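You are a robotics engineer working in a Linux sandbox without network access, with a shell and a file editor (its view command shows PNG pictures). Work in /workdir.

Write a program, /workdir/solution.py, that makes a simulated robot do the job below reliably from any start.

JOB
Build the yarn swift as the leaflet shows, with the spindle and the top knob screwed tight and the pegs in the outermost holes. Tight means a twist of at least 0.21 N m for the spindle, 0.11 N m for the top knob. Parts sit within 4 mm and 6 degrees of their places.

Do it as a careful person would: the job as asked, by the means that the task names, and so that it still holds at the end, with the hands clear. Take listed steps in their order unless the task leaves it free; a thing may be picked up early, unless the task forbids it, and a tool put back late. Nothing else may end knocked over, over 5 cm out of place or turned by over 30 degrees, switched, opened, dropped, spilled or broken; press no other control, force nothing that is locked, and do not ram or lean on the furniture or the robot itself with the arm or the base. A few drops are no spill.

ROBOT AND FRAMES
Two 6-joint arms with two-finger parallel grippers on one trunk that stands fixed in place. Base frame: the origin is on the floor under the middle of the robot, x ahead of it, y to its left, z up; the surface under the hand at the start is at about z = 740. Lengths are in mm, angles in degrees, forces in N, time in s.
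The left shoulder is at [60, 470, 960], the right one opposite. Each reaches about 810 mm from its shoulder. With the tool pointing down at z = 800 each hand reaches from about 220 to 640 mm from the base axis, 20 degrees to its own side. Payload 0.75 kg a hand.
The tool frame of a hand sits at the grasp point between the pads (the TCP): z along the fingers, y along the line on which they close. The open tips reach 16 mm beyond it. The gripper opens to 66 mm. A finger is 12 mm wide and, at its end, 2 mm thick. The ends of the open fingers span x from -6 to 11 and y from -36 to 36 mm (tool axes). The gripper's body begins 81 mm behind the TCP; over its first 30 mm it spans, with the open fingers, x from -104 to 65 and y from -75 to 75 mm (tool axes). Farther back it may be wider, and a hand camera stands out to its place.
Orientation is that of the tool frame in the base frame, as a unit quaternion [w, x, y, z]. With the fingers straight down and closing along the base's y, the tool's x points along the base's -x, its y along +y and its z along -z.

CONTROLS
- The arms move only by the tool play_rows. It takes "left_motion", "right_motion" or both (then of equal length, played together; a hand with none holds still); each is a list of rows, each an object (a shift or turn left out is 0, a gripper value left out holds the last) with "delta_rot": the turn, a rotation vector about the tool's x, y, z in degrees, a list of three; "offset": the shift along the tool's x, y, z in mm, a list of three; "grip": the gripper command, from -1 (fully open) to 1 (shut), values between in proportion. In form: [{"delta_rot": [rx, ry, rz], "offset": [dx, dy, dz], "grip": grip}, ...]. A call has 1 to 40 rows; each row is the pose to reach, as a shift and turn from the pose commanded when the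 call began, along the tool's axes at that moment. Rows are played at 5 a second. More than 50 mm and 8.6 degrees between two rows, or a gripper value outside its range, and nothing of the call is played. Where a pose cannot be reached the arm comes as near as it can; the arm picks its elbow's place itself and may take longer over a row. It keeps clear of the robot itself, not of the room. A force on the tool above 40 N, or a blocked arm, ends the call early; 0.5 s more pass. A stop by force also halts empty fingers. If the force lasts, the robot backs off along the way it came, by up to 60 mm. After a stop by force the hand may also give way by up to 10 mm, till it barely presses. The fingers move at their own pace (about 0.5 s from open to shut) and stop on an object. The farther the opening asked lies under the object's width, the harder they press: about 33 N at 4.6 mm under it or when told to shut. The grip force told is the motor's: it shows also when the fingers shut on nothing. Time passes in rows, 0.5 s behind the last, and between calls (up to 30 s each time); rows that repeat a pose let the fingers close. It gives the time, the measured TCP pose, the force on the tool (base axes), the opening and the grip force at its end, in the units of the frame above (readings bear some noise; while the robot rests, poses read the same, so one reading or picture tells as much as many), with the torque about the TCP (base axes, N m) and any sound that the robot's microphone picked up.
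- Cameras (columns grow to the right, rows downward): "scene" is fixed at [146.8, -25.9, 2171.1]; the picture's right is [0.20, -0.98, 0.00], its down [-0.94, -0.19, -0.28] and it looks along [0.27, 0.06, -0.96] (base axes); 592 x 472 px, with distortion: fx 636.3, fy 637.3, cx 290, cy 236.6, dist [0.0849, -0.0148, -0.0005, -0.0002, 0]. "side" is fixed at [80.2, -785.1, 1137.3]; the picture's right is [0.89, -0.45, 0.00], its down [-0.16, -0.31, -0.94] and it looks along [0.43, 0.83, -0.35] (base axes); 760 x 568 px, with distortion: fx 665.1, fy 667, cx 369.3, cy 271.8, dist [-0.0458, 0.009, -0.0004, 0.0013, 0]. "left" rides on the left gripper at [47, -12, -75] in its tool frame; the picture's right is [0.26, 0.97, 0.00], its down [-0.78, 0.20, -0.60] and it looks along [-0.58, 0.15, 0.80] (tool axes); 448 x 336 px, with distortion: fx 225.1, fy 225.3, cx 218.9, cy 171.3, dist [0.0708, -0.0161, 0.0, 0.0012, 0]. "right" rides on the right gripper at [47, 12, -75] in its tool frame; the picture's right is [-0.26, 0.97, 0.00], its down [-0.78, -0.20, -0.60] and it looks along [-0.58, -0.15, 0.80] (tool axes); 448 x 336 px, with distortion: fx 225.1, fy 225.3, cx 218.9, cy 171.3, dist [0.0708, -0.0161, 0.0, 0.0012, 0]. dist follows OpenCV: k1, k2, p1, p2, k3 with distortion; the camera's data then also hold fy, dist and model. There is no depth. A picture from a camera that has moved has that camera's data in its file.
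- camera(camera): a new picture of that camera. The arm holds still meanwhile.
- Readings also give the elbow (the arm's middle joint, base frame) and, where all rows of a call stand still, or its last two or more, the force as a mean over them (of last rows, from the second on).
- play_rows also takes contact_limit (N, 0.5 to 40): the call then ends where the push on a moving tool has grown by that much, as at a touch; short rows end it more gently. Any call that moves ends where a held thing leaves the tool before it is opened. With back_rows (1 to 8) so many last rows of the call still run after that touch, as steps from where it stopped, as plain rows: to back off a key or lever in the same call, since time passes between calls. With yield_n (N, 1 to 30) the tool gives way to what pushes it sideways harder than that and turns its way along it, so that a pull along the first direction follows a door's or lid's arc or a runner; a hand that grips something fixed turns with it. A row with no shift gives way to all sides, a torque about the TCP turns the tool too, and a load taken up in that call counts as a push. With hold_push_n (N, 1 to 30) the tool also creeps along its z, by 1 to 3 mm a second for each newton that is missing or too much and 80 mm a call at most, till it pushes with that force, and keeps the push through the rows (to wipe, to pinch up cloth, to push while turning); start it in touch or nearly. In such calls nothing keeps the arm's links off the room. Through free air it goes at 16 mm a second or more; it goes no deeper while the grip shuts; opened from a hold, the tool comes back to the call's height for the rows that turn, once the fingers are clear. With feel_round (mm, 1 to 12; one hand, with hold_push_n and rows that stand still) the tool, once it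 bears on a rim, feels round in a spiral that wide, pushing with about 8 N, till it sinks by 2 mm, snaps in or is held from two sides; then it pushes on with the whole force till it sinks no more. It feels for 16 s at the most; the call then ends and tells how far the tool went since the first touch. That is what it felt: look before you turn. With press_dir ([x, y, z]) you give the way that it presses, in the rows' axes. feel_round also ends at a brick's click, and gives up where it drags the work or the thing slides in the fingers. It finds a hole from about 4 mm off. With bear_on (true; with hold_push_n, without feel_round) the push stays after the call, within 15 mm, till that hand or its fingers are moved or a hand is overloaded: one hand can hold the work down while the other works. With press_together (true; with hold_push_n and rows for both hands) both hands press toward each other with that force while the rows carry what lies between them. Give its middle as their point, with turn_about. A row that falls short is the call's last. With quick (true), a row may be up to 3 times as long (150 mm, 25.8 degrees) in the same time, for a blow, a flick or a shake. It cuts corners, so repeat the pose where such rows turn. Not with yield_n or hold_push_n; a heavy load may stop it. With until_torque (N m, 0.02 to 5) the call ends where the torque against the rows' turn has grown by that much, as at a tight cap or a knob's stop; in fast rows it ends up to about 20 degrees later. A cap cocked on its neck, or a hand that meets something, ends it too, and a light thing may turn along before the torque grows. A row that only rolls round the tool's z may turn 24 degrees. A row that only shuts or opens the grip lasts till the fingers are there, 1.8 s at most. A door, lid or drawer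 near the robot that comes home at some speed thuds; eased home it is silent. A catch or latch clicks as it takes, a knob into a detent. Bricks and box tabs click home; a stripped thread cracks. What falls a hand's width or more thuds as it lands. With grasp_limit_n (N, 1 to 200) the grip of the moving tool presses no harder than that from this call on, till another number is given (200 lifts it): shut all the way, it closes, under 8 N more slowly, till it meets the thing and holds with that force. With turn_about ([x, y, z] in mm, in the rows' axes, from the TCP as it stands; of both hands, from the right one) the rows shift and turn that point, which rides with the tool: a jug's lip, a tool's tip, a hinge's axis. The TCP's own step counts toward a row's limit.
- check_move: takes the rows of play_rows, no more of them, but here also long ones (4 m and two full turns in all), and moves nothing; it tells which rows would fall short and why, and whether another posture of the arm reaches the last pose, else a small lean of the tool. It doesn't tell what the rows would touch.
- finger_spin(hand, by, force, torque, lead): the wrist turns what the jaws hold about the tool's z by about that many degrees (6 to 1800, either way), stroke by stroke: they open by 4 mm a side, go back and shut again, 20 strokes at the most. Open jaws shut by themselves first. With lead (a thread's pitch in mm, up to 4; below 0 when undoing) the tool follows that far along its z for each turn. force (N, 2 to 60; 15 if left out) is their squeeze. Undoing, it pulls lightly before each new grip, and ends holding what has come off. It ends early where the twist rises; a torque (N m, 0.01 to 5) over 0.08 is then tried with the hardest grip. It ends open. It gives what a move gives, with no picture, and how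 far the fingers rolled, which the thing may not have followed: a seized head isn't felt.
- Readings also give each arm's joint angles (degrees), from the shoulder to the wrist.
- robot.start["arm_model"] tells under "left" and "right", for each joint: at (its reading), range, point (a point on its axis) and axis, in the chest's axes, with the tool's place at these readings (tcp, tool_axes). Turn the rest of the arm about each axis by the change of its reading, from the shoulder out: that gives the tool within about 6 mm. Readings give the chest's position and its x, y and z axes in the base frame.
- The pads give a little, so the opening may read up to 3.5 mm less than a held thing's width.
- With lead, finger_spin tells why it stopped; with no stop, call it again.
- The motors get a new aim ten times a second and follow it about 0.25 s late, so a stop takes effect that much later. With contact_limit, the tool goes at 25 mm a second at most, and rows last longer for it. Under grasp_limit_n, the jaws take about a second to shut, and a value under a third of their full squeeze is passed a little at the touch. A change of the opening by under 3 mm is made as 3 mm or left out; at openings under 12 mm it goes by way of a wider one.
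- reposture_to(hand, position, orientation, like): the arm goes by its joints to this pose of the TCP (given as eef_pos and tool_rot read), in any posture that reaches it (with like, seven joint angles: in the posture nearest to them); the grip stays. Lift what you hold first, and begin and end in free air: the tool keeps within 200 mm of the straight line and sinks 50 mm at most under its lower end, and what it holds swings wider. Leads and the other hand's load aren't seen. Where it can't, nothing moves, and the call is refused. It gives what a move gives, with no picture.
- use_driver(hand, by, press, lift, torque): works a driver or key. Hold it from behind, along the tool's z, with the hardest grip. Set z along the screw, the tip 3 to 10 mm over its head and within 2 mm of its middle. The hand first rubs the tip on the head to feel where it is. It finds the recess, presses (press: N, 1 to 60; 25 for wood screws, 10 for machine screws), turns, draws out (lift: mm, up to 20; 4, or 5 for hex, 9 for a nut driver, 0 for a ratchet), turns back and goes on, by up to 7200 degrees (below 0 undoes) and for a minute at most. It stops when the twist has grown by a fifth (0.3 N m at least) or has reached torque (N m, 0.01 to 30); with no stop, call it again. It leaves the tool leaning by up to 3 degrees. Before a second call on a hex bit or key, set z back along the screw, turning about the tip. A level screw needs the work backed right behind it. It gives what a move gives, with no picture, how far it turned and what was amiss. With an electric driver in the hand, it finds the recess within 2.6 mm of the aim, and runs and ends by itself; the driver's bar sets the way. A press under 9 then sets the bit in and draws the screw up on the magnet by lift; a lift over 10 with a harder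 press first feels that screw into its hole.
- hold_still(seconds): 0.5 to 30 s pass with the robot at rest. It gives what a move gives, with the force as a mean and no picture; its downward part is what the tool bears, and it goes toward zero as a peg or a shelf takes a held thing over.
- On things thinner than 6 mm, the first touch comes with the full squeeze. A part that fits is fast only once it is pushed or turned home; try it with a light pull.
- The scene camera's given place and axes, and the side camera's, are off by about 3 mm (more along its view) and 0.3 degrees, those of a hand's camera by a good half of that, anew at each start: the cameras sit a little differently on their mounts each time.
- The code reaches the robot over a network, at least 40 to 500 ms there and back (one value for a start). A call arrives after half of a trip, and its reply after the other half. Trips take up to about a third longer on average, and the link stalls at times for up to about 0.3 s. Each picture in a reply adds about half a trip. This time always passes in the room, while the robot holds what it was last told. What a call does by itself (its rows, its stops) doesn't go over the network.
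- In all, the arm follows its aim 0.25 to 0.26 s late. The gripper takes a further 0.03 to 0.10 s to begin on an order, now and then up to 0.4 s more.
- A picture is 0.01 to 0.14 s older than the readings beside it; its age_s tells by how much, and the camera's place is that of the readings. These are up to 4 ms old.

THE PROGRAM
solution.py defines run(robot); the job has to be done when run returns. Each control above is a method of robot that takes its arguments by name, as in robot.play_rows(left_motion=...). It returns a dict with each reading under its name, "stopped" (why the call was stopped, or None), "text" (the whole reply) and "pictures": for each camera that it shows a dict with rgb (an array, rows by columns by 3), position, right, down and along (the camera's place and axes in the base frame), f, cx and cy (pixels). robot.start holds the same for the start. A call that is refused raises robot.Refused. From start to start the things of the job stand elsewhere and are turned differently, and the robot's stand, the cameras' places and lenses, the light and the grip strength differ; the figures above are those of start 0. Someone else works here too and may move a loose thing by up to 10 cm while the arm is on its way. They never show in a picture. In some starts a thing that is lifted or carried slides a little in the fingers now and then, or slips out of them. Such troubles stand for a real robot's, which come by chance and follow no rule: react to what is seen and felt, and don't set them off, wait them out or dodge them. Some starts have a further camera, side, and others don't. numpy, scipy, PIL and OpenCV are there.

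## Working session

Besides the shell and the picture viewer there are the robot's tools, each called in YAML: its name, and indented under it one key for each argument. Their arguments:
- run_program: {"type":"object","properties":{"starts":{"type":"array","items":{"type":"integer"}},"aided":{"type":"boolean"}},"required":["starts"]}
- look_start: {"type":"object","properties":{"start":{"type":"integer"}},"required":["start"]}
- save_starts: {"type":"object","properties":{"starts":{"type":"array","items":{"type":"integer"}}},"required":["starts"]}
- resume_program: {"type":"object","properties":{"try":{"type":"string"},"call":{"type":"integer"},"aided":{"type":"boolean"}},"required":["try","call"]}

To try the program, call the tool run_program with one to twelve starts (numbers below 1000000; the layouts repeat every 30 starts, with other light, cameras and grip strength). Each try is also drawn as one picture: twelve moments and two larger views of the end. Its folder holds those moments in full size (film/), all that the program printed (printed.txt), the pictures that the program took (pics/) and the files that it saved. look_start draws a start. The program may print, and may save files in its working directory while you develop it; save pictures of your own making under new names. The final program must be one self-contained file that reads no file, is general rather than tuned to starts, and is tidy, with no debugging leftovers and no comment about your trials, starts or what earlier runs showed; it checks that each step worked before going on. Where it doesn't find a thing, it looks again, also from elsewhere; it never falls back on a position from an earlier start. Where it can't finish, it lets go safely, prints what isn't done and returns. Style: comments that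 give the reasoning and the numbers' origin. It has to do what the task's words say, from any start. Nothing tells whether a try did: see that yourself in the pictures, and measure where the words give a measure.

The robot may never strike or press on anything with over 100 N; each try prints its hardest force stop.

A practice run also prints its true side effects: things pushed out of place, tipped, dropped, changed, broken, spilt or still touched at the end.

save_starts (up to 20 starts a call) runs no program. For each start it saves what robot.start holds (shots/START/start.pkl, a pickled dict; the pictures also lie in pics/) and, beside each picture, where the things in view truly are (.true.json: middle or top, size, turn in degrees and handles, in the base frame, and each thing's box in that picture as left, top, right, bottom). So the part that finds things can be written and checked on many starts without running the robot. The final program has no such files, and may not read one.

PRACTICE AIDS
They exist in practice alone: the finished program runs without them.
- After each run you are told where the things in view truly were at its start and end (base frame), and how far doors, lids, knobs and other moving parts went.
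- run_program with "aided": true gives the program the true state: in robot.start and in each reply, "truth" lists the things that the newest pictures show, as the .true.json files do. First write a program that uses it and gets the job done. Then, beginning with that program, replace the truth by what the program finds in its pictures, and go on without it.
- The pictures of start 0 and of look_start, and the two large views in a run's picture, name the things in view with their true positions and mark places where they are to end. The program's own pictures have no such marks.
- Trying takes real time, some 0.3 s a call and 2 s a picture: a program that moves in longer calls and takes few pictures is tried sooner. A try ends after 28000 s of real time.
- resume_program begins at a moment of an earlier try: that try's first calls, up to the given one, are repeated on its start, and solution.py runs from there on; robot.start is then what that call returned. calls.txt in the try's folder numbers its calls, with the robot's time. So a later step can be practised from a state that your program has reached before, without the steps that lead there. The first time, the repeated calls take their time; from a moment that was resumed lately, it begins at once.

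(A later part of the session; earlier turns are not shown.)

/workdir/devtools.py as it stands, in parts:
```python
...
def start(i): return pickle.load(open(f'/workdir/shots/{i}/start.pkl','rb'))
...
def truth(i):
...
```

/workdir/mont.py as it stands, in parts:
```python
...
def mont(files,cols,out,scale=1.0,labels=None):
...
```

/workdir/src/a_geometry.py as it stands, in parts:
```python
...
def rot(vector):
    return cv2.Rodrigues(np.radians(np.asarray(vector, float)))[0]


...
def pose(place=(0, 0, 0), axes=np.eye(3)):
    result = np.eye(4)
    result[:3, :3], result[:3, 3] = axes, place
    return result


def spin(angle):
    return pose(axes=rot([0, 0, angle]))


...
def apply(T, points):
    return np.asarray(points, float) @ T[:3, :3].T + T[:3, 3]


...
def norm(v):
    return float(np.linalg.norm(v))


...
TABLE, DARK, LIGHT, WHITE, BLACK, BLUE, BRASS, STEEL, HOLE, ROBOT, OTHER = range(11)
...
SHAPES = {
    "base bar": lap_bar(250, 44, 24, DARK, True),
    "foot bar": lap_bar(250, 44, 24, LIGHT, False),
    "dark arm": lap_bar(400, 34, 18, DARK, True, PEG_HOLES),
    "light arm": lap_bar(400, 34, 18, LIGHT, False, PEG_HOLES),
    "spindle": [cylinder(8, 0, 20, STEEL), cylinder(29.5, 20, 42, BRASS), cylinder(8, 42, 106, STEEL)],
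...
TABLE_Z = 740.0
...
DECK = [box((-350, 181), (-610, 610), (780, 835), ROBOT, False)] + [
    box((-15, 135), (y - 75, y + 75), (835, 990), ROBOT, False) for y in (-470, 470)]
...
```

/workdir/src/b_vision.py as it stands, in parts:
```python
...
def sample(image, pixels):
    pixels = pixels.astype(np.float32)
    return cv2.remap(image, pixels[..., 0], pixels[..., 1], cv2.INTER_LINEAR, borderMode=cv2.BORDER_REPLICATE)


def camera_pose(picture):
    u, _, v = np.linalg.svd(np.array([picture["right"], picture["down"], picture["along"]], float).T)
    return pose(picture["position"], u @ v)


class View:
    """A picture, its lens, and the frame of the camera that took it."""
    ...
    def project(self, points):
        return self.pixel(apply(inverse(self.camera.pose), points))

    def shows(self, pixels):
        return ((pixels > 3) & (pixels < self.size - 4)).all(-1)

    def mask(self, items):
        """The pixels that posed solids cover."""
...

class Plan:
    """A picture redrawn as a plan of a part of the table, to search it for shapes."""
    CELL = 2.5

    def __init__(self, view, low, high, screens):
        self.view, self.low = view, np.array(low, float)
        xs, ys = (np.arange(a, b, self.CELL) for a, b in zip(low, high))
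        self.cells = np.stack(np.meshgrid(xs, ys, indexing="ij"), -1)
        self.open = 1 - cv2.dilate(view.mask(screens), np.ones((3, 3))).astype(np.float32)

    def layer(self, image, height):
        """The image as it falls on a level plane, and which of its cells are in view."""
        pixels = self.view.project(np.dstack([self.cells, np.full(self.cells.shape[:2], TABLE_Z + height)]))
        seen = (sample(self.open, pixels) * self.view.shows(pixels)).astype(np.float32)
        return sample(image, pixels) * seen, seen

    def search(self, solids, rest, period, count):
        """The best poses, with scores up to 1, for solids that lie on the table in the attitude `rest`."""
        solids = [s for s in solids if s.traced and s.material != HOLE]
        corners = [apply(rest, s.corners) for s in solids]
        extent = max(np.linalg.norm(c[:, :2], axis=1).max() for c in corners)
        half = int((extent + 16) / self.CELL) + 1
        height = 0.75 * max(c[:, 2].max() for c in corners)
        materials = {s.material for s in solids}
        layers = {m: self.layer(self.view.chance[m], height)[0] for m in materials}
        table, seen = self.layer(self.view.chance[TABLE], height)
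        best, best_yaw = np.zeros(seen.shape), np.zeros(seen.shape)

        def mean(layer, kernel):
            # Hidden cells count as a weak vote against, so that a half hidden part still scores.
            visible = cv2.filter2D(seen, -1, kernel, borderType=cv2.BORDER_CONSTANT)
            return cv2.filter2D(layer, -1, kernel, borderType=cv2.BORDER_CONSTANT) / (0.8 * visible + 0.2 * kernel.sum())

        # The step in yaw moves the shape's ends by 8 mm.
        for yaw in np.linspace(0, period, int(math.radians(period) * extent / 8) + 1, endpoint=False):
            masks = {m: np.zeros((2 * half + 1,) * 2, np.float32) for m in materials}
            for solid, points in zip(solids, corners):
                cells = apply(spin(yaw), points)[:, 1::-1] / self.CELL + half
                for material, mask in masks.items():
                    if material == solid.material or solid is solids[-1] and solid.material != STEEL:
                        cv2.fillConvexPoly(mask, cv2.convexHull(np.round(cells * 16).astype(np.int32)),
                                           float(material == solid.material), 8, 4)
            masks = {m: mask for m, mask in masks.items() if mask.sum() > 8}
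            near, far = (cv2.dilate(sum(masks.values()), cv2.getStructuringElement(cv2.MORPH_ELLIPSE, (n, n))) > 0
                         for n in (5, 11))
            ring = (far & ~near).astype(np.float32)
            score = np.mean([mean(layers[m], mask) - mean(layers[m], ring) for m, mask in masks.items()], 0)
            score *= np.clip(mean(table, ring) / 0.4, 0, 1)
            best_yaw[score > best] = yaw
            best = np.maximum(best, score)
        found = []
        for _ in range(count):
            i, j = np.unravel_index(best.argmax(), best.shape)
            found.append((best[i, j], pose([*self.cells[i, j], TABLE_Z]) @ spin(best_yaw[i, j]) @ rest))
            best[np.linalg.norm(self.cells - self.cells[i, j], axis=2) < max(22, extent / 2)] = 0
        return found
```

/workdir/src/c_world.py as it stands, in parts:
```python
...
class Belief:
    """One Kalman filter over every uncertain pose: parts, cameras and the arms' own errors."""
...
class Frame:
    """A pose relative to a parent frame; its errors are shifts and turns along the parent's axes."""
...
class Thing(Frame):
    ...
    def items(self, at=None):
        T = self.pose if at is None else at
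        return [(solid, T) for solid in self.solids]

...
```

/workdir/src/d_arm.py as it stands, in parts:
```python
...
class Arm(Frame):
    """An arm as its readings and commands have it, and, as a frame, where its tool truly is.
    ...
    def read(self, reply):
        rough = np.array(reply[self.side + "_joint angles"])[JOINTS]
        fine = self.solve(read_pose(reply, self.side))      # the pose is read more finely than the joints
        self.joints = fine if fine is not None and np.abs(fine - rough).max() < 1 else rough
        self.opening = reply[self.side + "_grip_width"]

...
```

```bash
cd /workdir && cat src/c_world.py src/d_arm.py; cat build.py devtools.py mont.py
```

```text
# ---------------------------------------------------------------- what is known

class Belief:
    """One Kalman filter over every uncertain pose: parts, cameras and the arms' own errors."""

    def __init__(self):
        self.cov, self.frames = np.zeros((0, 0)), []

    def enter(self, frame, sigma):
        n = len(self.cov)
        self.cov = np.pad(self.cov, (0, len(sigma)))
        frame.belief, frame.slot = self, slice(n, n + len(sigma))
        self.frames.append(frame)
        frame.forget(sigma)

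    def fit(self, view, things, screens, reaches, sought=(), search=0):
        """Lay the things' outlines on the picture's edges and update all frames by what that takes.

        The `sought` things are first looked for up to `search` px away. Each thing learns how much of
        its outline should show (`expected`) and how much of that was found within 1.3 px (`seen`).
        """
        n = len(self.cov)
        prior = np.linalg.inv(self.cov + 1e-8 * np.eye(n))
        total, trusted = np.zeros(n), np.ones(len(things))
        for thing in things:
            thing.seen = thing.expected = 0.0
        for stage, reach in enumerate(([None] if search else []) + list(reaches)):
            outline = Outline(view, things, screens)
            if not len(outline.owner):
                return
            if reach is None:
                weight = np.array([thing in sought for thing in things])[outline.owner]
                offset = outline.normals @ outline.best_shift(view, weight, search)[0]
            else:
                offset, weight = outline.measure(view, reach)
            rows, camera = np.zeros((len(offset), n)), view.camera.twists()
            for i in set(outline.owner):
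                k = outline.owner == i
                rows[k] = outline.lever[k] @ (things[i].twists() - camera)
            # Neighbouring points err alike, so each counts as if good to 1 px; strays are weighted down.
            weight, step = weight * outline.share, np.zeros(n)
            for scale in (1.0, 0.5, 0.3, 0.2):
                miss = offset - rows @ step
                w = weight * trusted[outline.owner] / (1 + (miss / max(0.6, scale * (reach or 100))) ** 2) ** 2
                information = prior + rows.T @ (rows * w[:, None])
                step = np.linalg.solve(information, rows.T @ (w * offset) - prior @ total)
            total += step
            for frame in self.frames:
                frame.correct(step[frame.slot])
            close = weight * (np.abs(offset - rows @ step) < 1.3)
            for i, thing in enumerate(things):
                thing.seen, thing.expected = close[outline.owner == i].sum(), outline.share[outline.owner == i].sum()
                if reach and reach <= 5 and thing.support < 0.25:
                    trusted[i] = 0         # it is not where it was thought to be and must not pull the rest
        cov = np.linalg.inv(information)
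        self.cov = (cov + cov.T) / 2

    def save(self):
        return self.cov.copy(), [(frame, frame.state.copy()) for frame in self.frames]

    def restore(self, saved):
        self.cov = saved[0].copy()
        for frame, state in saved[1]:
            frame.state = state.copy()


class Frame:
    """A pose relative to a parent frame; its errors are shifts and turns along the parent's axes."""
    mid = np.zeros(3)

    def __init__(self, belief, parent, state, sigma):
        self.parent, self.state = parent, state
        belief.enter(self, sigma)

    @property
    def pose(self):
        return self.parent.pose @ self.state if self.parent else self.state

    @property
    def place(self):
        return self.pose[:3, 3]

    @property
    def centre(self):
        return apply(self.pose, self.mid)

    def forget(self, sigma):
        self.belief.cov[self.slot] = self.belief.cov[:, self.slot] = 0
        self.doubt(sigma)

    def doubt(self, sigma):
        self.belief.cov[self.slot, self.slot] += np.diag(np.square(sigma))

    def attach(self, parent, world_pose, sigma):
        self.parent, self.state = parent, inverse(parent.pose) @ world_pose if parent else world_pose
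        self.forget(sigma)

    def correct(self, step):
        self.state = nudge(self.state, step, apply(self.state, self.mid))

    def twists(self):
        """The twist about the base frame's origin that each error in the filter gives this frame."""
        result = self.parent.twists() if self.parent else np.zeros((6, len(self.belief.cov)))
        axes = self.parent.pose[:3, :3].T if self.parent else np.eye(3)
        result[:, self.slot] = np.hstack([shifts(axes), turns(axes, self.centre)])
        return result


def shifts(axes):
    return np.vstack([np.transpose(axes), np.zeros((3, len(axes)))])


def turns(axes, points):
    return np.vstack([np.radians(np.cross(points, axes)).T, np.transpose(axes)])


class Thing(Frame):
    def __init__(self, belief, kind, solids=None):
        super().__init__(belief, None, np.eye(4), np.zeros(6))
        self.kind, self.solids = kind, solids or SHAPES[kind]
        corners = np.vstack([s.corners for s in self.solids])
        self.mid = (corners.min(0) + corners.max(0)) / 2
        self.known, self.seen, self.expected = False, 0.0, 0.0

    @property
    def support(self):
        return self.seen / (self.expected + 1e-9)

    def items(self, at=None):
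        T = self.pose if at is None else at
        return [(solid, T) for solid in self.solids]

    def lay(self, world_pose, doubt):
        """It lies on the table, its place good to `doubt` mm."""
        reach = max(s.radius + norm(s.mid - self.mid) for s in self.solids)
        self.attach(None, world_pose, [doubt, doubt, 0.05, 0.02, 0.02, min(math.degrees(doubt / reach), 10)])
        self.known = True


# ---------------------------------------------------------------- arms

class Trouble(Exception):
    """A step did not come out as planned."""


JOINTS = [0, 1, 3, 4, 5, 6]           # of the seven readings; the third is a dummy
# Narrower than the joints' ranges: room for the lag, and away from the stretched elbow and straight wrist.
JOINT_LOW = np.array([-150, -80, 33, -130, 14, -168])
JOINT_HIGH = np.array([150, 67, 160, 130, 120, 168])
FULL_OPENING = 66.0


def read_pose(reply, side):
    w, x, y, z = reply[side + "_tool_rot"]
    return pose(reply[side + "_eef_pos"], Rotation.from_quat([x, y, z, w]).as_matrix())


class Arm(Frame):
    """An arm as its readings and commands have it, and, as a frame, where its tool truly is.

    The two differ by errors that the filter learns from the hand camera: six joint zeros (the tool is
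    said to be 2 to 6 degrees off), the shoulder's place and tilt, two link lengths and three joints' sag.
    """
    ERRORS = [1.5, 0.7, 0.7, 3.5, 2.0, 3.5] + [3.0] * 3 + [0.15] * 2 + [1.0] * 2 + [0.1, 0.2, 0.4]

    def __init__(self, belief, start, side):
        super().__init__(belief, None, np.zeros(len(self.ERRORS)), self.ERRORS)
        model = start["arm_model"][side]
        points = np.array(model["point"]) + start["chest position"]
        self.side, self.shoulder, self.sense = side, points[1], round(model["axis"][0][2])
        upper = points[3] - points[1]
        self.lengths = norm(upper), norm(points[5] - points[3]), norm(np.subtract(model["tcp"], model["point"][5]))
        self.crank = math.degrees(math.atan2(upper @ np.cross(model["axis"][1], UP), upper[2])) - model["at"][1]
        self.read(start)
        self.command = read_pose(start, side)
        # A joint comes to rest short of its command by an offset (sag) and, against its way, by a dead
        # band (friction). These first values, from small steps to and fro, are refined after each move.
        self.lag = np.array([[0, -0.3, 0.1, -0.1, -0.2, 0], [0.3, 0.65, 0.45, 0.15, 0.15, 0.33]]).T
        self.lag_cov = np.tile(np.diag([0.3 ** 2, 0.12 ** 2]), (6, 1, 1))
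        # The tool trembles a little about the modelled pose; each picture has its own share of that.
        self.tool = Frame(belief, self, np.eye(4), np.zeros(6))
        self.mount = inverse(self.command) @ camera_pose(start["pictures"][side])
        self.camera = Frame(belief, self.tool, self.mount, [1.7] * 3 + [0.25] * 3)
        self.fingers = {s: Thing(belief, "finger", FINGERS[s]) for s in FINGERS}
        self.held, self.parked = None, False

    def read(self, reply):
        rough = np.array(reply[self.side + "_joint angles"])[JOINTS]
        fine = self.solve(read_pose(reply, self.side))      # the pose is read more finely than the joints
        self.joints = fine if fine is not None and np.abs(fine - rough).max() < 1 else rough
        self.opening = reply[self.side + "_grip_width"]

    def chain(self, q):
        """The tool's pose, and a point and the axis of each joint."""
        turn = rot(UP * self.sense * q[0])
        upper, fore = turn @ rot([0, q[1] + self.crank, 0]), turn @ rot([0, q[1] + q[2], 0])
        roll = fore @ rot(UP * self.sense * q[3])
        axes = roll @ rot([0, q[4], 0]) @ rot(UP * self.sense * q[5])
        elbow = self.shoulder + upper[:, 2] * self.lengths[0]
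        wrist = elbow + fore[:, 2] * self.lengths[1]
        return (pose(wrist + axes[:, 2] * self.lengths[2], axes),
                np.array([self.shoulder, self.shoulder, elbow, wrist, wrist, wrist]),
                np.array([UP * self.sense, turn[:, 1], turn[:, 1], fore[:, 2] * self.sense, roll[:, 1],
                          axes[:, 2] * self.sense]))

    def solve(self, T):
        """The joint angles of `chain` for a pose, elbow up, or None where it is out of reach."""
        upper, fore, hand = self.lengths
        wrist = T[:3, 3] - hand * T[:3, 2] - self.shoulder
        span = norm(wrist)
        if not 50 < span < upper + fore:
            return None
        slope = math.degrees(math.acos(wrist[2] / span))
        first, second = (math.degrees(math.acos((a * a + span * span - b * b) / (2 * a * span)))
                         for a, b in ((upper, fore), (fore, upper)))
        M = (rot(UP * heading(wrist)) @ rot([0, slope + second, 0])).T @ T[:3, :3]
        return np.array([self.sense * heading(wrist), slope - first - self.crank, first + second + self.crank,
                         self.sense * heading(M[:, 2]), tilt(M), self.sense * heading([-M[2, 0], M[2, 1]])])

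    def truth(self, q):
        """The tool's true pose at joint readings q, and the twist that each of the arm's errors gives it."""
        T, points, axes = self.chain(q + self.state[:6])
        hinges = turns(axes, points)
        # Sag goes with the moment (N m) of about 10 N at the hand, which is most of the load.
        moments = (np.cross(T[:3, 3] - 100 * T[:3, 2] - points, -UP / 100) * axes).sum(1)
        basis = np.hstack([hinges, shifts(np.eye(3)), turns(np.eye(3)[:2], self.shoulder),
                           shifts(unit(np.diff(points[1:4], axis=0))), (hinges * moments)[:, [1, 2, 4]]])
        return nudge(T, basis[:, 6:] @ self.state[6:], np.zeros(3)), basis

    @property
    def pose(self):
        return self.truth(self.joints)[0]

    def twists(self):
        result = np.zeros((6, len(self.belief.cov)))
        result[:, self.slot] = self.truth(self.joints)[1]
        return result

    def correct(self, step):
        self.state = self.state + step

    def reach(self, T, spare=0.0):
        """The joint readings that truly put the tool at T, or None if that is not `spare` degrees within range."""
        aim = T
        for _ in range(2):
            q = self.solve(aim)
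            if q is None:
                return None
            aim = aim @ inverse(self.truth(q - self.state[:6])[0]) @ T
        q = self.solve(aim)
        if q is None:
            return None
        q = q - self.state[:6]
        return q if ((q > JOINT_LOW + spare) & (q < JOINT_HIGH - spare)).all() else None

    def hand_items(self, T, opening):
        return ([(solid, T @ pose([0, side * opening / 2, 0])) for side in FINGERS for solid in FINGERS[side]]
                + [(solid, T) for solid in HAND_BODY])

    def link_items(self, q):
        _, points, axes = self.chain(q)
        return [(ARM_LINK, pose(a, np.c_[np.cross(axes[1], unit(b - a)), axes[1], unit(b - a)]))
                for a, b in zip(points[1:3], points[2:4])]

    def items(self):
        return self.hand_items(self.pose, self.opening) + self.link_items(self.joints)

    def commands(self, path):
        """Commanded poses for a path of joint readings, with the lag added, and each joint's last way."""
        way, last, poses = np.zeros(6), self.joints, []
        for q in path:
            way, last = np.where(np.abs(q - last) > 0.03, np.sign(q - last), way), q
            poses.append(self.chain(q + self.lag[:, 0] + self.lag[:, 1] * way)[0])
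        return poses, way

    def learn_lag(self, way, travel):
        """Refine each joint's lag from a free move; its offset drifts as the posture changes."""
        commanded = self.solve(self.command)
        if commanded is None or np.abs(commanded - self.joints).max() > 6:
            return self.resync()
        self.lag_cov[:, 0, 0] += 0.05 ** 2 + (0.001 * travel) ** 2
        for i in np.nonzero(way)[0]:
            row = np.array([1, way[i]])
            gain = self.lag_cov[i] @ row / (row @ self.lag_cov[i] @ row + 0.15 ** 2)
            self.lag[i] += gain * (commanded[i] - self.joints[i] - row @ self.lag[i])
            self.lag_cov[i] -= np.outer(gain, row @ self.lag_cov[i])
        self.lag[:, 1] = np.clip(self.lag[:, 1], 0.05, 1.5)

    def resync(self):
        """After a call that set the command by itself, take that to be where the tool is."""
        self.command = self.chain(self.joints + self.lag[:, 0])[0]
        self.lag_cov[:, 0, 0] += 0.5 ** 2


import glob,sys
def text(dev=()):
    return ''.join(open(f).read() for f in sorted(glob.glob('/workdir/src/[a-z]_*.py'))).rstrip()+'\n'+''.join('\n\n'+open('/workdir/'+d).read() for d in dev)
if __name__=='__main__':
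    open('/workdir/solution.py','w').write(text(sys.argv[1:])); open('/workdir/lib.py','w').write(text())
from lib import *
import pickle,json,glob
from mont import mont
np.set_printoptions(precision=2,suppress=True,linewidth=200)
def start(i): return pickle.load(open(f'/workdir/shots/{i}/start.pkl','rb'))
NAME={'swift base bar':'base bar','swift foot bar':'foot bar','thick washer':'washer','top knob':'knob','yarn peg':'peg'}
def truth(i):
    T={}
    for f in glob.glob(f'/workdir/shots/{i}/pics/*.true.json'):
        for t in json.load(open(f))['things']: T[(t['name'],tuple(t['centre']))]=t
    W=[]
    for t in T.values():
        k=NAME.get(t['name'],t['name'])
        if k=='swift arm': k='dark arm' if t['centre'][1]<50 else 'light arm'
        if k not in SHAPES: continue
        R=rot([0,0,t['yaw']])
        if k=='spindle' and t['tilt']>45: R=R@rot([0,t['tilt'],0])
        c=np.array(t['centre'])-R[:,2]*t['size'][2]/2
        if k=='leaflet': c=c-R[:,1]*96
        W.append((k,pose(c,R)))
    return W
def drawfit(view,things,screens,scale=1.5,gamma=.7):
    im=((view.rgb[...,::-1]/255.)**gamma*255).astype(np.uint8); im=cv2.resize(im,None,fx=scale,fy=scale,interpolation=cv2.INTER_CUBIC)
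    if things:
        o=Outline(view,things,screens)
        if len(o.owner):
            e,w=o.measure(view,3)
            for p,r,w in zip(o.pixels,e,w):
                cv2.circle(im,tuple(np.round(((p+.5)*scale-.5)*16).astype(int)),12,(0,255,0) if abs(r)<1.3 and w>.3 else (0,0,255) if w>.3 else (255,0,255),-1,cv2.LINE_AA,4)
    return im
import sys,cv2,numpy as np
def mont(files,cols,out,scale=1.0,labels=None):
    ims=[]
    for i,f in enumerate(files):
        im=cv2.imread(f) if isinstance(f,str) else f
        if im is None: im=np.zeros((100,100,3),np.uint8)
        if scale!=1: im=cv2.resize(im,None,fx=scale,fy=scale,interpolation=cv2.INTER_CUBIC if scale>1 else cv2.INTER_AREA)
        im=im.copy()
        l=labels[i] if labels else (f[-28:] if isinstance(f,str) else '')
        cv2.putText(im,str(l),(3,14),0,0.45,(0,255,255),1)
        ims.append(im)
    h=max(i.shape[0] for i in ims);w=max(i.shape[1] for i in ims)
    rows=(len(ims)+cols-1)//cols
    M=np.zeros((rows*h,cols*w,3),np.uint8)
    for k,im in enumerate(ims):
        M[k//cols*h:k//cols*h+im.shape[0],k%cols*w:k%cols*w+im.shape[1]]=im
    cv2.imwrite(out,M)
if __name__=='__main__':
    mont(sys.argv[4:],int(sys.argv[2]),sys.argv[1],float(sys.argv[3]))
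```

```bash
cd /workdir && ls start0/pics v runs/005_start0 runs/004_start0 && python3 mont.py v/a.png 2 1.0 start0/pics/000_scene.png start0/pics/000_side.png start0/pics/000_left.png start0/pics/000_right.png
```

```text
runs/004_start0:
calls.txt
film
film.png
log.pkl
pics
printed.txt
solution.py

runs/005_start0:
calls.txt
film
film.png
log.pkl
pics
printed.txt
solution.py

start0/pics:
000_left.json
000_left.png
000_right.json
000_right.png
000_scene.json
000_scene.png
000_side.json
000_side.png

v:
a.png
b.png
```

View /workdir/v/a.png

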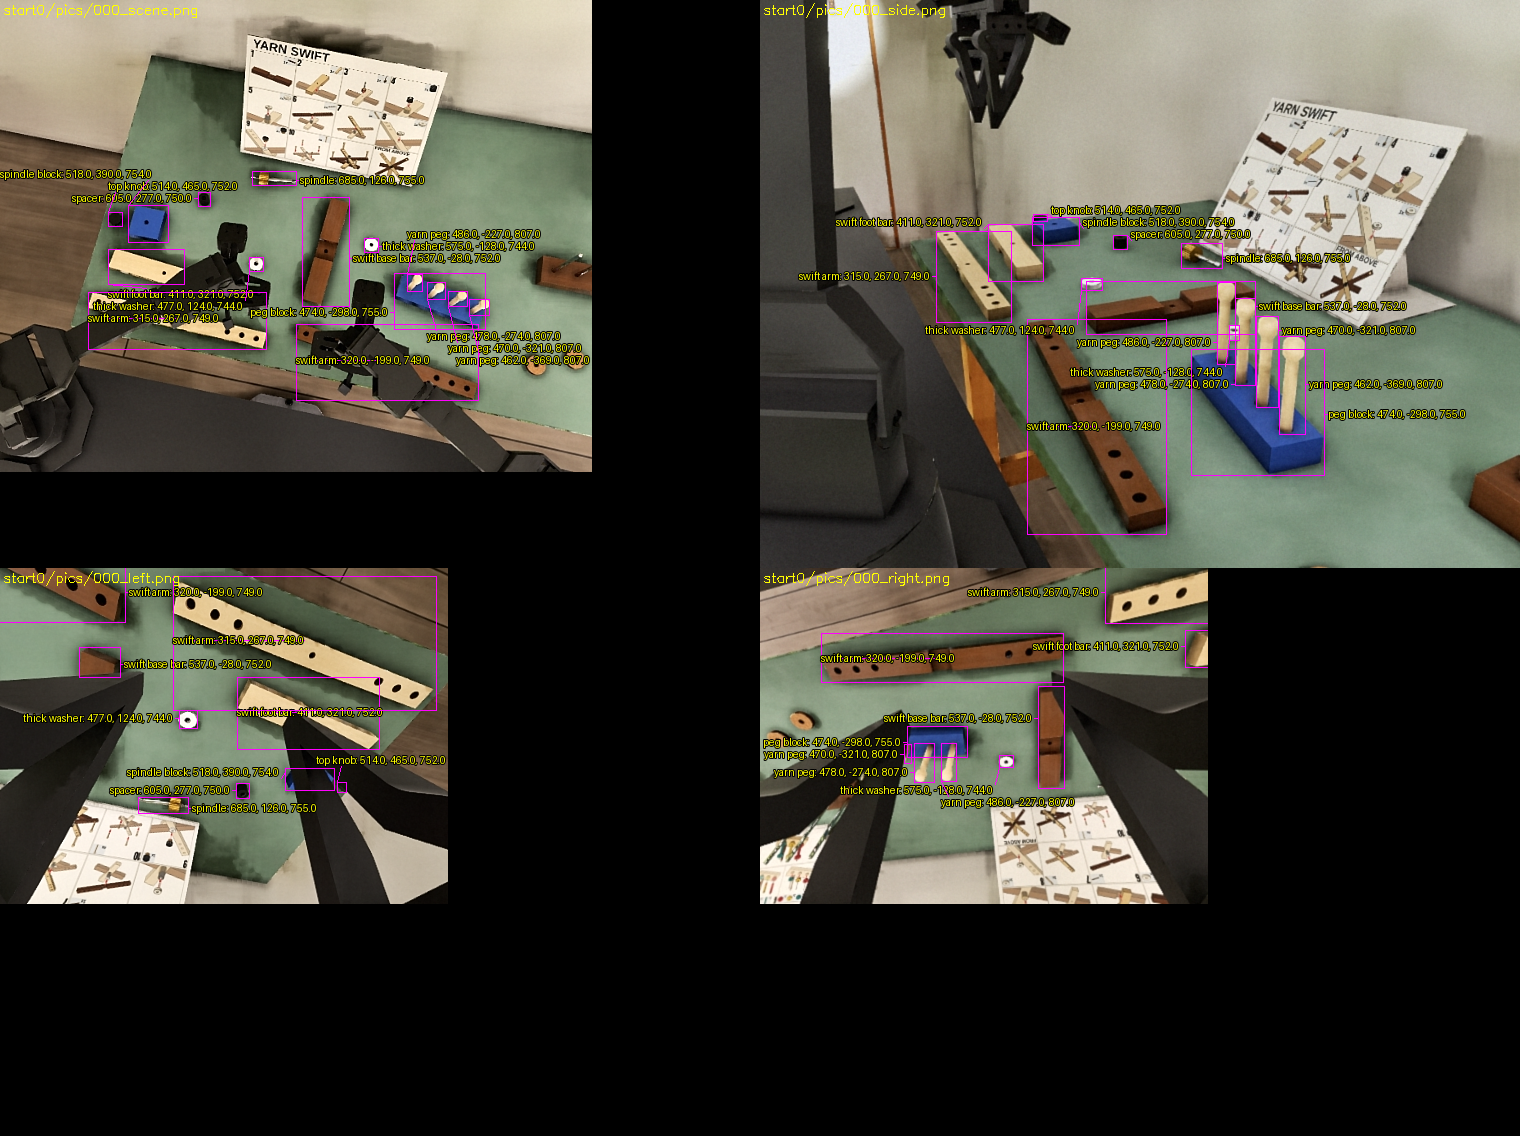

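```bash
cd /workdir && cat > t6.py <<'EOF'
from devtools import *
import time,sys
LY=pose([0,0,15])@pose(axes=rot([0,90,0]))@pose([0,0,-31])
LY=pose([0,0,14.75])@pose(axes=rot([0,97,0]))@pose([0,0,-31])
for i in range(30):
    S=start(i); B=Belief(); arms={s:Arm(B,S,s) for s in('left','right')}
    t=time.time()
    cam=Frame(B,None,camera_pose(S['pictures']['scene']),[3,3,5,.3,.3,.3])
    v=View(S['pictures']['scene'],cam)
    scr=[x for a in arms.values() for x in a.items()]+[(s,np.eye(4)) for s in DECK]
    P=Plan(v,(130,-620),(900,720),scr)
    W=truth(i); out=[]
    for k,rest,per,n in [('base bar',np.eye(4),180,1),('foot bar',np.eye(4),180,1),('dark arm',np.eye(4),180,1),('light arm',np.eye(4),180,1),('peg block',np.eye(4),180,1),('spindle block',np.eye(4),90,1),('washer',np.eye(4),1,2),('spacer',np.eye(4),1,2),('spindle',LY,360,1)]:
        F=P.search(SHAPES[k],rest,per,n+1)
        tr=[T for kk,T in W if kk==k or k=='spacer' and kk=='knob']
        s=''
        for sc,T in F:
            d=[norm((T[:3,3]-Q[:3,3])[:2]) for Q in tr] or [999]
            s+=' %.2f(%d)'%(sc,min(d))
        out.append(k[:7]+s)
    print(i,'%.1fs'%(time.time()-t),' | '.join(out))
EOF
python3 build.py && python3 t6.py
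```

```text
0 16.9s base ba 0.70(2) 0.47(87) | foot ba 0.75(3) 0.60(871) | dark ar 0.47(246) 0.42(324) | light a 0.74(178) 0.68(98) | peg blo 0.76(6) 0.52(65) | spindle 0.98(5) 0.62(633) | washer 0.76(5) 0.53(188) 0.53(297) | spacer 0.67(6) 0.44(6) 0.24(313) | spindle 0.40(8) 0.30(367)
1 17.1s base ba 0.74(3) 0.59(493) | foot ba 0.87(6) 0.67(112) | dark ar 0.74(6) 0.59(106) | light a 0.77(5) 0.64(104) | peg blo 0.55(5) 0.43(54) | spindle 0.99(999) 0.62(999) | washer 0.77(6) 0.75(6) 0.58(163) | spacer 0.32(4) 0.30(304) 0.29(426) | spindle 0.26(72) 0.26(388)
2 17.5s base ba 0.74(2) 0.56(63) | foot ba 0.74(215) 0.70(130) | dark ar 0.73(1) 0.54(102) | light a 0.83(0) 0.69(103) | peg blo 0.80(3) 0.49(51) | spindle 0.67(999) 0.55(999) | washer 0.50(2) 0.39(543) 0.38(478) | spacer 0.39(2) 0.34(290) 0.26(318) | spindle 0.23(571) 0.22(140)
3 16.8s base ba 0.64(3) 0.47(61) | foot ba 0.71(2) 0.67(204) | dark ar 0.50(549) 0.45(4) | light a 0.87(3) 0.74(112) | peg blo 0.65(3) 0.50(47) | spindle 0.49(700) 0.49(655) | washer 0.75(2) 0.74(3) 0.55(156) | spacer 0.43(374) 0.35(4) 0.35(351) | spindle 0.33(7) 0.28(231)
4 17.0s base ba 0.66(4) 0.56(262) | foot ba 0.75(357) 0.67(704) | dark ar 0.58(3) 0.47(102) | light a 0.62(104) 0.57(857) | peg blo 0.77(4) 0.49(48) | spindle 0.95(3) 0.61(640) | washer 0.67(1) 0.66(3) 0.47(167) | spacer 0.54(5) 0.48(3) 0.43(418) | spindle 0.35(10) 0.23(602)
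5 16.7s base ba 0.71(10) 0.53(139) | foot ba 0.69(343) 0.69(145) | dark ar 0.62(10) 0.48(102) | light a 0.74(194) 0.72(11) | peg blo 0.77(999) 0.46(999) | spindle 0.59(999) 0.59(999) | washer 0.81(11) 0.72(9) 0.49(222) | spacer 0.43(7) 0.34(422) 0.34(403) | spindle 0.41(4) 0.27(713)
6 17.2s base ba 0.73(2) 0.48(64) | foot ba 0.70(790) 0.67(255) | dark ar 0.45(393) 0.37(330) | light a 0.65(687) 0.65(804) | peg blo 0.73(4) 0.49(55) | spindle 0.97(2) 0.53(625) | washer 0.77(3) 0.76(2) 0.60(223) | spacer 0.52(305) 0.50(2) 0.41(378) | spindle 0.38(2) 0.29(381)
7 17.1s base ba 0.63(5) 0.62(232) | foot ba 0.89(6) 0.72(127) | dark ar 0.63(1) 0.47(103) | light a 0.89(6) 0.80(96) | peg blo 0.62(3) 0.48(49) | spindle 0.55(690) 0.54(725) | washer 0.78(5) 0.57(87) 0.50(255) | spacer 0.47(520) 0.45(5) 0.32(441) | spindle 0.30(308) 0.29(700)
8 16.4s base ba 0.59(357) 0.55(43) | foot ba 0.81(4) 0.70(304) | dark ar 0.64(4) 0.45(99) | light a 0.76(344) 0.69(130) | peg blo 0.72(1) 0.44(49) | spindle 0.92(999) 0.55(999) | washer 0.49(1) 0.44(2) 0.42(230) | spacer 0.38(168) 0.37(596) 0.33(245) | spindle 0.25(452) 0.24(555)
9 16.0s base ba 0.65(2) 0.57(328) | foot ba 0.71(3) 0.67(88) | dark ar 0.59(7) 0.44(95) | light a 0.85(4) 0.79(101) | peg blo 0.79(2) 0.47(49) | spindle 0.54(782) 0.52(703) | washer 0.81(3) 0.78(3) 0.54(334) | spacer 0.45(3) 0.36(374) 0.32(323) | spindle 0.35(1) 0.28(218)
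10 16.5s base ba 0.72(10) 0.56(310) | foot ba 0.67(176) 0.63(120) | dark ar 0.60(10) 0.45(239) | light a 0.78(12) 0.71(107) | peg blo 0.77(9) 0.48(42) | spindle 0.91(7) 0.60(633) | washer 0.73(12) 0.55(447) 0.51(286) | spacer 0.32(438) 0.32(449) 0.31(479) | spindle 0.28(231) 0.27(349)
11 16.7s base ba 0.66(8) 0.57(185) | foot ba 0.72(123) 0.56(742) | dark ar 0.73(8) 0.54(333) | light a 0.72(3) 0.62(669) | peg blo 0.75(11) 0.49(40) | spindle 0.99(999) 0.61(999) | washer 0.74(6) 0.63(7) 0.49(201) | spacer 0.46(496) 0.40(288) 0.36(340) | spindle 0.40(5) 0.26(645)
12 17.2s base ba 0.76(8) 0.51(61) | foot ba 0.91(10) 0.71(142) | dark ar 0.49(393) 0.48(290) | light a 0.80(11) 0.59(163) | peg blo 0.79(8) 0.49(56) | spindle 0.98(8) 0.65(566) | washer 0.64(9) 0.61(10) 0.43(292) | spacer 0.51(6) 0.43(364) 0.41(462) | spindle 0.38(8) 0.33(666)
13 15.2s base ba 0.54(300) 0.54(410) | foot ba 0.72(207) 0.67(150) | dark ar 0.72(2) 0.52(102) | light a 0.80(2) 0.66(662) | peg blo 0.65(0) 0.45(50) | spindle 0.99(3) 0.59(636) | washer 0.74(4) 0.73(4) 0.61(323) | spacer 0.42(4) 0.41(4) 0.41(606) | spindle 0.29(173) 0.27(278)
14 15.7s base ba 0.65(3) 0.62(68) | foot ba 0.65(280) 0.52(332) | dark ar 0.52(226) 0.51(355) | light a 0.60(91) 0.53(190) | peg blo 0.79(2) 0.49(49) | spindle 0.93(999) 0.59(999) | washer 0.44(1) 0.38(173) 0.38(234) | spacer 0.53(346) 0.48(4) 0.39(0) | spindle 0.24(358) 0.22(370)
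15 16.0s base ba 0.68(3) 0.48(66) | foot ba 0.89(4) 0.67(64) | dark ar 0.44(17) 0.44(120) | light a 0.66(131) 0.53(322) | peg blo 0.33(586) 0.33(15) | spindle 0.97(999) 0.49(999) | washer 0.80(3) 0.75(5) 0.54(337) | spacer 0.61(2) 0.53(293) 0.46(3) | spindle 0.45(0) 0.29(205)
16 16.4s base ba 0.74(7) 0.52(69) | foot ba 0.74(4) 0.66(68) | dark ar 0.54(190) 0.47(239) | light a 0.66(5) 0.61(429) | peg blo 0.72(3) 0.51(65) | spindle 0.97(999) 0.53(999) | washer 0.74(7) 0.66(5) 0.49(131) | spacer 0.52(457) 0.43(450) 0.35(2) | spindle 0.41(3) 0.26(497)
17 16.9s base ba 0.74(9) 0.51(59) | foot ba 0.83(9) 0.69(121) | dark ar 0.52(353) 0.47(10) | light a 0.81(9) 0.68(95) | peg blo 0.79(9) 0.48(88) | spindle 0.60(657) 0.59(784) | washer 0.68(10) 0.49(255) 0.46(310) | spacer 0.36(11) 0.34(802) 0.27(816) | spindle 0.36(8) 0.25(502)
18 16.5s base ba 0.75(4) 0.50(59) | foot ba 0.88(6) 0.74(57) | dark ar 0.45(302) 0.45(280) | light a 0.85(4) 0.73(99) | peg blo 0.74(5) 0.52(55) | spindle 0.97(999) 0.55(999) | washer 0.76(5) 0.74(4) 0.59(236) | spacer 0.62(235) 0.42(6) 0.41(7) | spindle 0.46(4) 0.31(367)
19 17.0s base ba 0.75(3) 0.54(317) | foot ba 0.85(8) 0.73(122) | dark ar 0.68(7) 0.50(108) | light a 0.85(4) 0.69(96) | peg blo 0.63(3) 0.51(694) | spindle 0.98(999) 0.60(999) | washer 0.79(6) 0.52(258) 0.46(59) | spacer 0.55(7) 0.36(604) 0.30(504) | spindle 0.30(10) 0.28(189)
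20 16.3s base ba 0.80(9) 0.53(61) | foot ba 0.92(6) 0.68(127) | dark ar 0.52(378) 0.51(386) | light a 0.89(6) 0.73(99) | peg blo 0.78(12) 0.51(48) | spindle 0.99(999) 0.61(999) | washer 0.37(6) 0.36(7) 0.29(207) | spacer 0.68(226) 0.56(11) 0.39(634) | spindle 0.35(13) 0.27(340)
21 16.3s base ba 0.75(3) 0.49(61) | foot ba 0.73(3) 0.60(118) | dark ar 0.45(369) 0.45(305) | light a 0.64(1) 0.50(288) | peg blo 0.60(2) 0.42(68) | spindle 0.98(5) 0.56(610) | washer 0.76(2) 0.75(4) 0.56(183) | spacer 0.52(391) 0.46(6) 0.44(211) | spindle 0.38(5) 0.27(376)
22 16.3s base ba 0.76(5) 0.57(210) | foot ba 0.51(9) 0.49(178) | dark ar 0.75(6) 0.62(108) | light a 0.45(6) 0.37(95) | peg blo 0.79(999) 0.48(999) | spindle 0.93(999) 0.63(999) | washer 0.58(6) 0.49(5) 0.42(442) | spacer 0.51(2) 0.36(248) 0.23(440) | spindle 0.32(4) 0.21(233)
23 15.9s base ba 0.53(208) 0.48(241) | foot ba 0.78(2) 0.61(63) | dark ar 0.61(3) 0.50(101) | light a 0.60(3) 0.58(456) | peg blo 0.67(2) 0.54(51) | spindle 0.98(999) 0.63(999) | washer 0.80(2) 0.75(6) 0.64(402) | spacer 0.38(5) 0.36(774) 0.35(455) | spindle 0.41(2) 0.28(462)
24 15.9s base ba 0.65(8) 0.49(71) | foot ba 0.71(323) 0.69(272) | dark ar 0.44(193) 0.44(308) | light a 0.73(344) 0.73(439) | peg blo 0.73(7) 0.50(50) | spindle 0.96(999) 0.53(999) | washer 0.58(6) 0.54(5) 0.37(116) | spacer 0.39(334) 0.39(428) 0.38(5) | spindle 0.29(10) 0.21(240)
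25 15.7s base ba 0.71(5) 0.58(446) | foot ba 0.90(7) 0.72(69) | dark ar 0.71(2) 0.52(102) | light a 0.86(4) 0.60(116) | peg blo 0.75(2) 0.54(48) | spindle 0.98(6) 0.56(644) | washer 0.88(6) 0.88(7) 0.55(80) | spacer 0.43(4) 0.16(349) 0.13(114) | spindle 0.33(2) 0.30(718)
26 14.8s base ba 0.65(3) 0.48(62) | foot ba 0.71(1) 0.56(170) | dark ar 0.50(334) 0.44(3) | light a 0.54(4) 0.44(115) | peg blo 0.61(1) 0.47(50) | spindle 0.97(3) 0.49(22) | washer 0.74(1) 0.74(1) 0.54(237) | spacer 0.50(373) 0.49(336) 0.47(2) | spindle 0.40(2) 0.28(538)
27 15.3s base ba 0.69(11) 0.50(610) | foot ba 0.57(174) 0.52(493) | dark ar 0.45(233) 0.44(322) | light a 0.63(174) 0.59(403) | peg blo 0.78(14) 0.50(45) | spindle 0.93(999) 0.60(999) | washer 0.52(10) 0.46(10) 0.40(129) | spacer 0.39(13) 0.35(12) 0.30(647) | spindle 0.26(695) 0.25(787)
28 14.3s base ba 0.70(2) 0.47(67) | foot ba 0.85(0) 0.70(178) | dark ar 0.46(1) 0.35(325) | light a 0.82(4) 0.71(183) | peg blo 0.76(2) 0.54(80) | spindle 0.61(999) 0.57(999) | washer 0.80(1) 0.51(379) 0.50(372) | spacer 0.53(6) 0.46(3) 0.43(429) | spindle 0.44(12) 0.30(230)
29 13.9s base ba 0.78(5) 0.61(65) | foot ba 0.72(118) 0.71(109) | dark ar 0.63(6) 0.51(488) | light a 0.86(5) 0.74(95) | peg blo 0.53(4) 0.48(96) | spindle 0.64(695) 0.53(5) | washer 0.69(4) 0.58(6) 0.52(278) | spacer 0.43(4) 0.36(188) 0.25(101) | spindle 0.25(126) 0.25(364)
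```

```bash
cd /workdir && python3 - <<'EOF'
import re
p='src/b_vision.py'; s=open(p).read()
s=s[:s.index('class Plan:')]+'''class Plan:
    """A picture redrawn as a plan of a part of the table, to search it for shapes."""

    def __init__(self, view, low, high, screens, cell):
        self.view, self.cell = view, cell
        xs, ys = (np.arange(a, b, cell) for a, b in zip(low, high))
        self.cells = np.stack(np.meshgrid(xs, ys, indexing="ij"), -1)
        self.open = 1 - cv2.dilate(view.mask(screens), np.ones((3, 3))).astype(np.float32)

    def layer(self, image, height):
        """The image as it falls on a level plane, and which of its cells are in view."""
        points = np.dstack([self.cells, np.full(self.cells.shape[:2], TABLE_Z + height)])
        pixels = self.view.project(points)
        seen = (sample(self.open, pixels) * self.view.shows(pixels)).astype(np.float32)
        return sample(image, pixels) * seen, seen

    def search(self, solids, rest, period, count):
        """The best poses, with scores up to 1, for solids that lie on the table in the attitude `rest`."""
        solids = [s for s in solids if s.traced and s.material != HOLE]
        corners = [apply(rest, s.corners) for s in solids]
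        extent = max(np.linalg.norm(c[:, :2], axis=1).max() for c in corners)
        half = int((extent + 16) / self.cell) + 2
        height = 0.75 * max(c[:, 2].max() for c in corners)
        materials = {s.material for s in solids}
        layers = {m: self.layer(self.view.chance[m], height)[0] for m in materials}
        table, seen = self.layer(self.view.chance[TABLE], height)
        best, best_yaw = np.zeros(seen.shape), np.zeros(seen.shape)
        discs = [cv2.getStructuringElement(cv2.MORPH_ELLIPSE, (2 * round(r / self.cell) + 1,) * 2) for r in (5, 14)]

        def means(kernel, *images):
            # Hidden cells count as a weak vote against, so that a half hidden part still scores.
            sums = [cv2.filter2D(image, -1, kernel, borderType=cv2.BORDER_CONSTANT) for image in (seen, *images)]
            return [total / (0.8 * sums[0] + 0.2 * kernel.sum()) for total in sums[1:]]

        # The step in yaw moves the shape's ends by 10 mm.
        for yaw in np.linspace(0, period, int(math.radians(period) * extent / 10) + 1, endpoint=False):
            masks = {m: np.zeros((2 * half + 1,) * 2, np.float32) for m in materials}
            for solid, points in zip(solids, corners):
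                cells = apply(spin(yaw), points)[:, 1::-1] / self.cell + half
                cv2.fillConvexPoly(masks[solid.material], cv2.convexHull(np.round(cells * 16).astype(np.int32)), 1, 8, 4)
            near, far = (cv2.dilate(sum(masks.values()), disc) > 0 for disc in discs)
            around, *spilt = means((far & ~near).astype(np.float32), table, *layers.values())
            score = np.mean([means(masks[m], layers[m])[0] - outside for m, outside in zip(layers, spilt)], 0)
            score *= np.clip(around / 0.4, 0, 1)
            best_yaw[score > best] = yaw
            best = np.maximum(best, score)
        found = []
        for _ in range(count):
            i, j = np.unravel_index(best.argmax(), best.shape)
            found.append((best[i, j], pose([*self.cells[i, j], TABLE_Z]) @ spin(best_yaw[i, j]) @ rest))
            best[np.linalg.norm(self.cells - self.cells[i, j], axis=2) < max(22, extent / 2)] = 0
        return found


'''
open(p,'w').write(s)
EOF
cat > t7.py <<'EOF'
from devtools import *
ims=[]
for i in (0,2,5,8,10,14,17,22,27):
    S=start(i); B=Belief(); arms={s:Arm(B,S,s) for s in('left','right')}
    cam=Frame(B,None,camera_pose(S['pictures']['scene']),[3,3,5,.3,.3,.3])
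    v=View(S['pictures']['scene'],cam)
    P=Plan(v,(100,-900),(1150,900),[],3)
    im=np.dstack([P.layer(v.colour[...,c],0)[0] for c in (2,1,0)]).astype(np.uint8)[::-1,::-1].copy()
    t=(P.layer(v.chance[TABLE],0)[0][::-1,::-1]>.5).astype(np.uint8)
    t=cv2.morphologyEx(t,cv2.MORPH_OPEN,np.ones((5,5)))
    cs,_=cv2.findContours(t,cv2.RETR_LIST,cv2.CHAIN_APPROX_NONE); cv2.drawContours(im,cs,-1,(0,0,255),1)
    ims.append(im)
mont(ims,3,'v/a.png',1,[0,2,5,8,10,14,17,22,27])
EOF
python3 build.py && python3 t7.py
```

```text
(no output)
```

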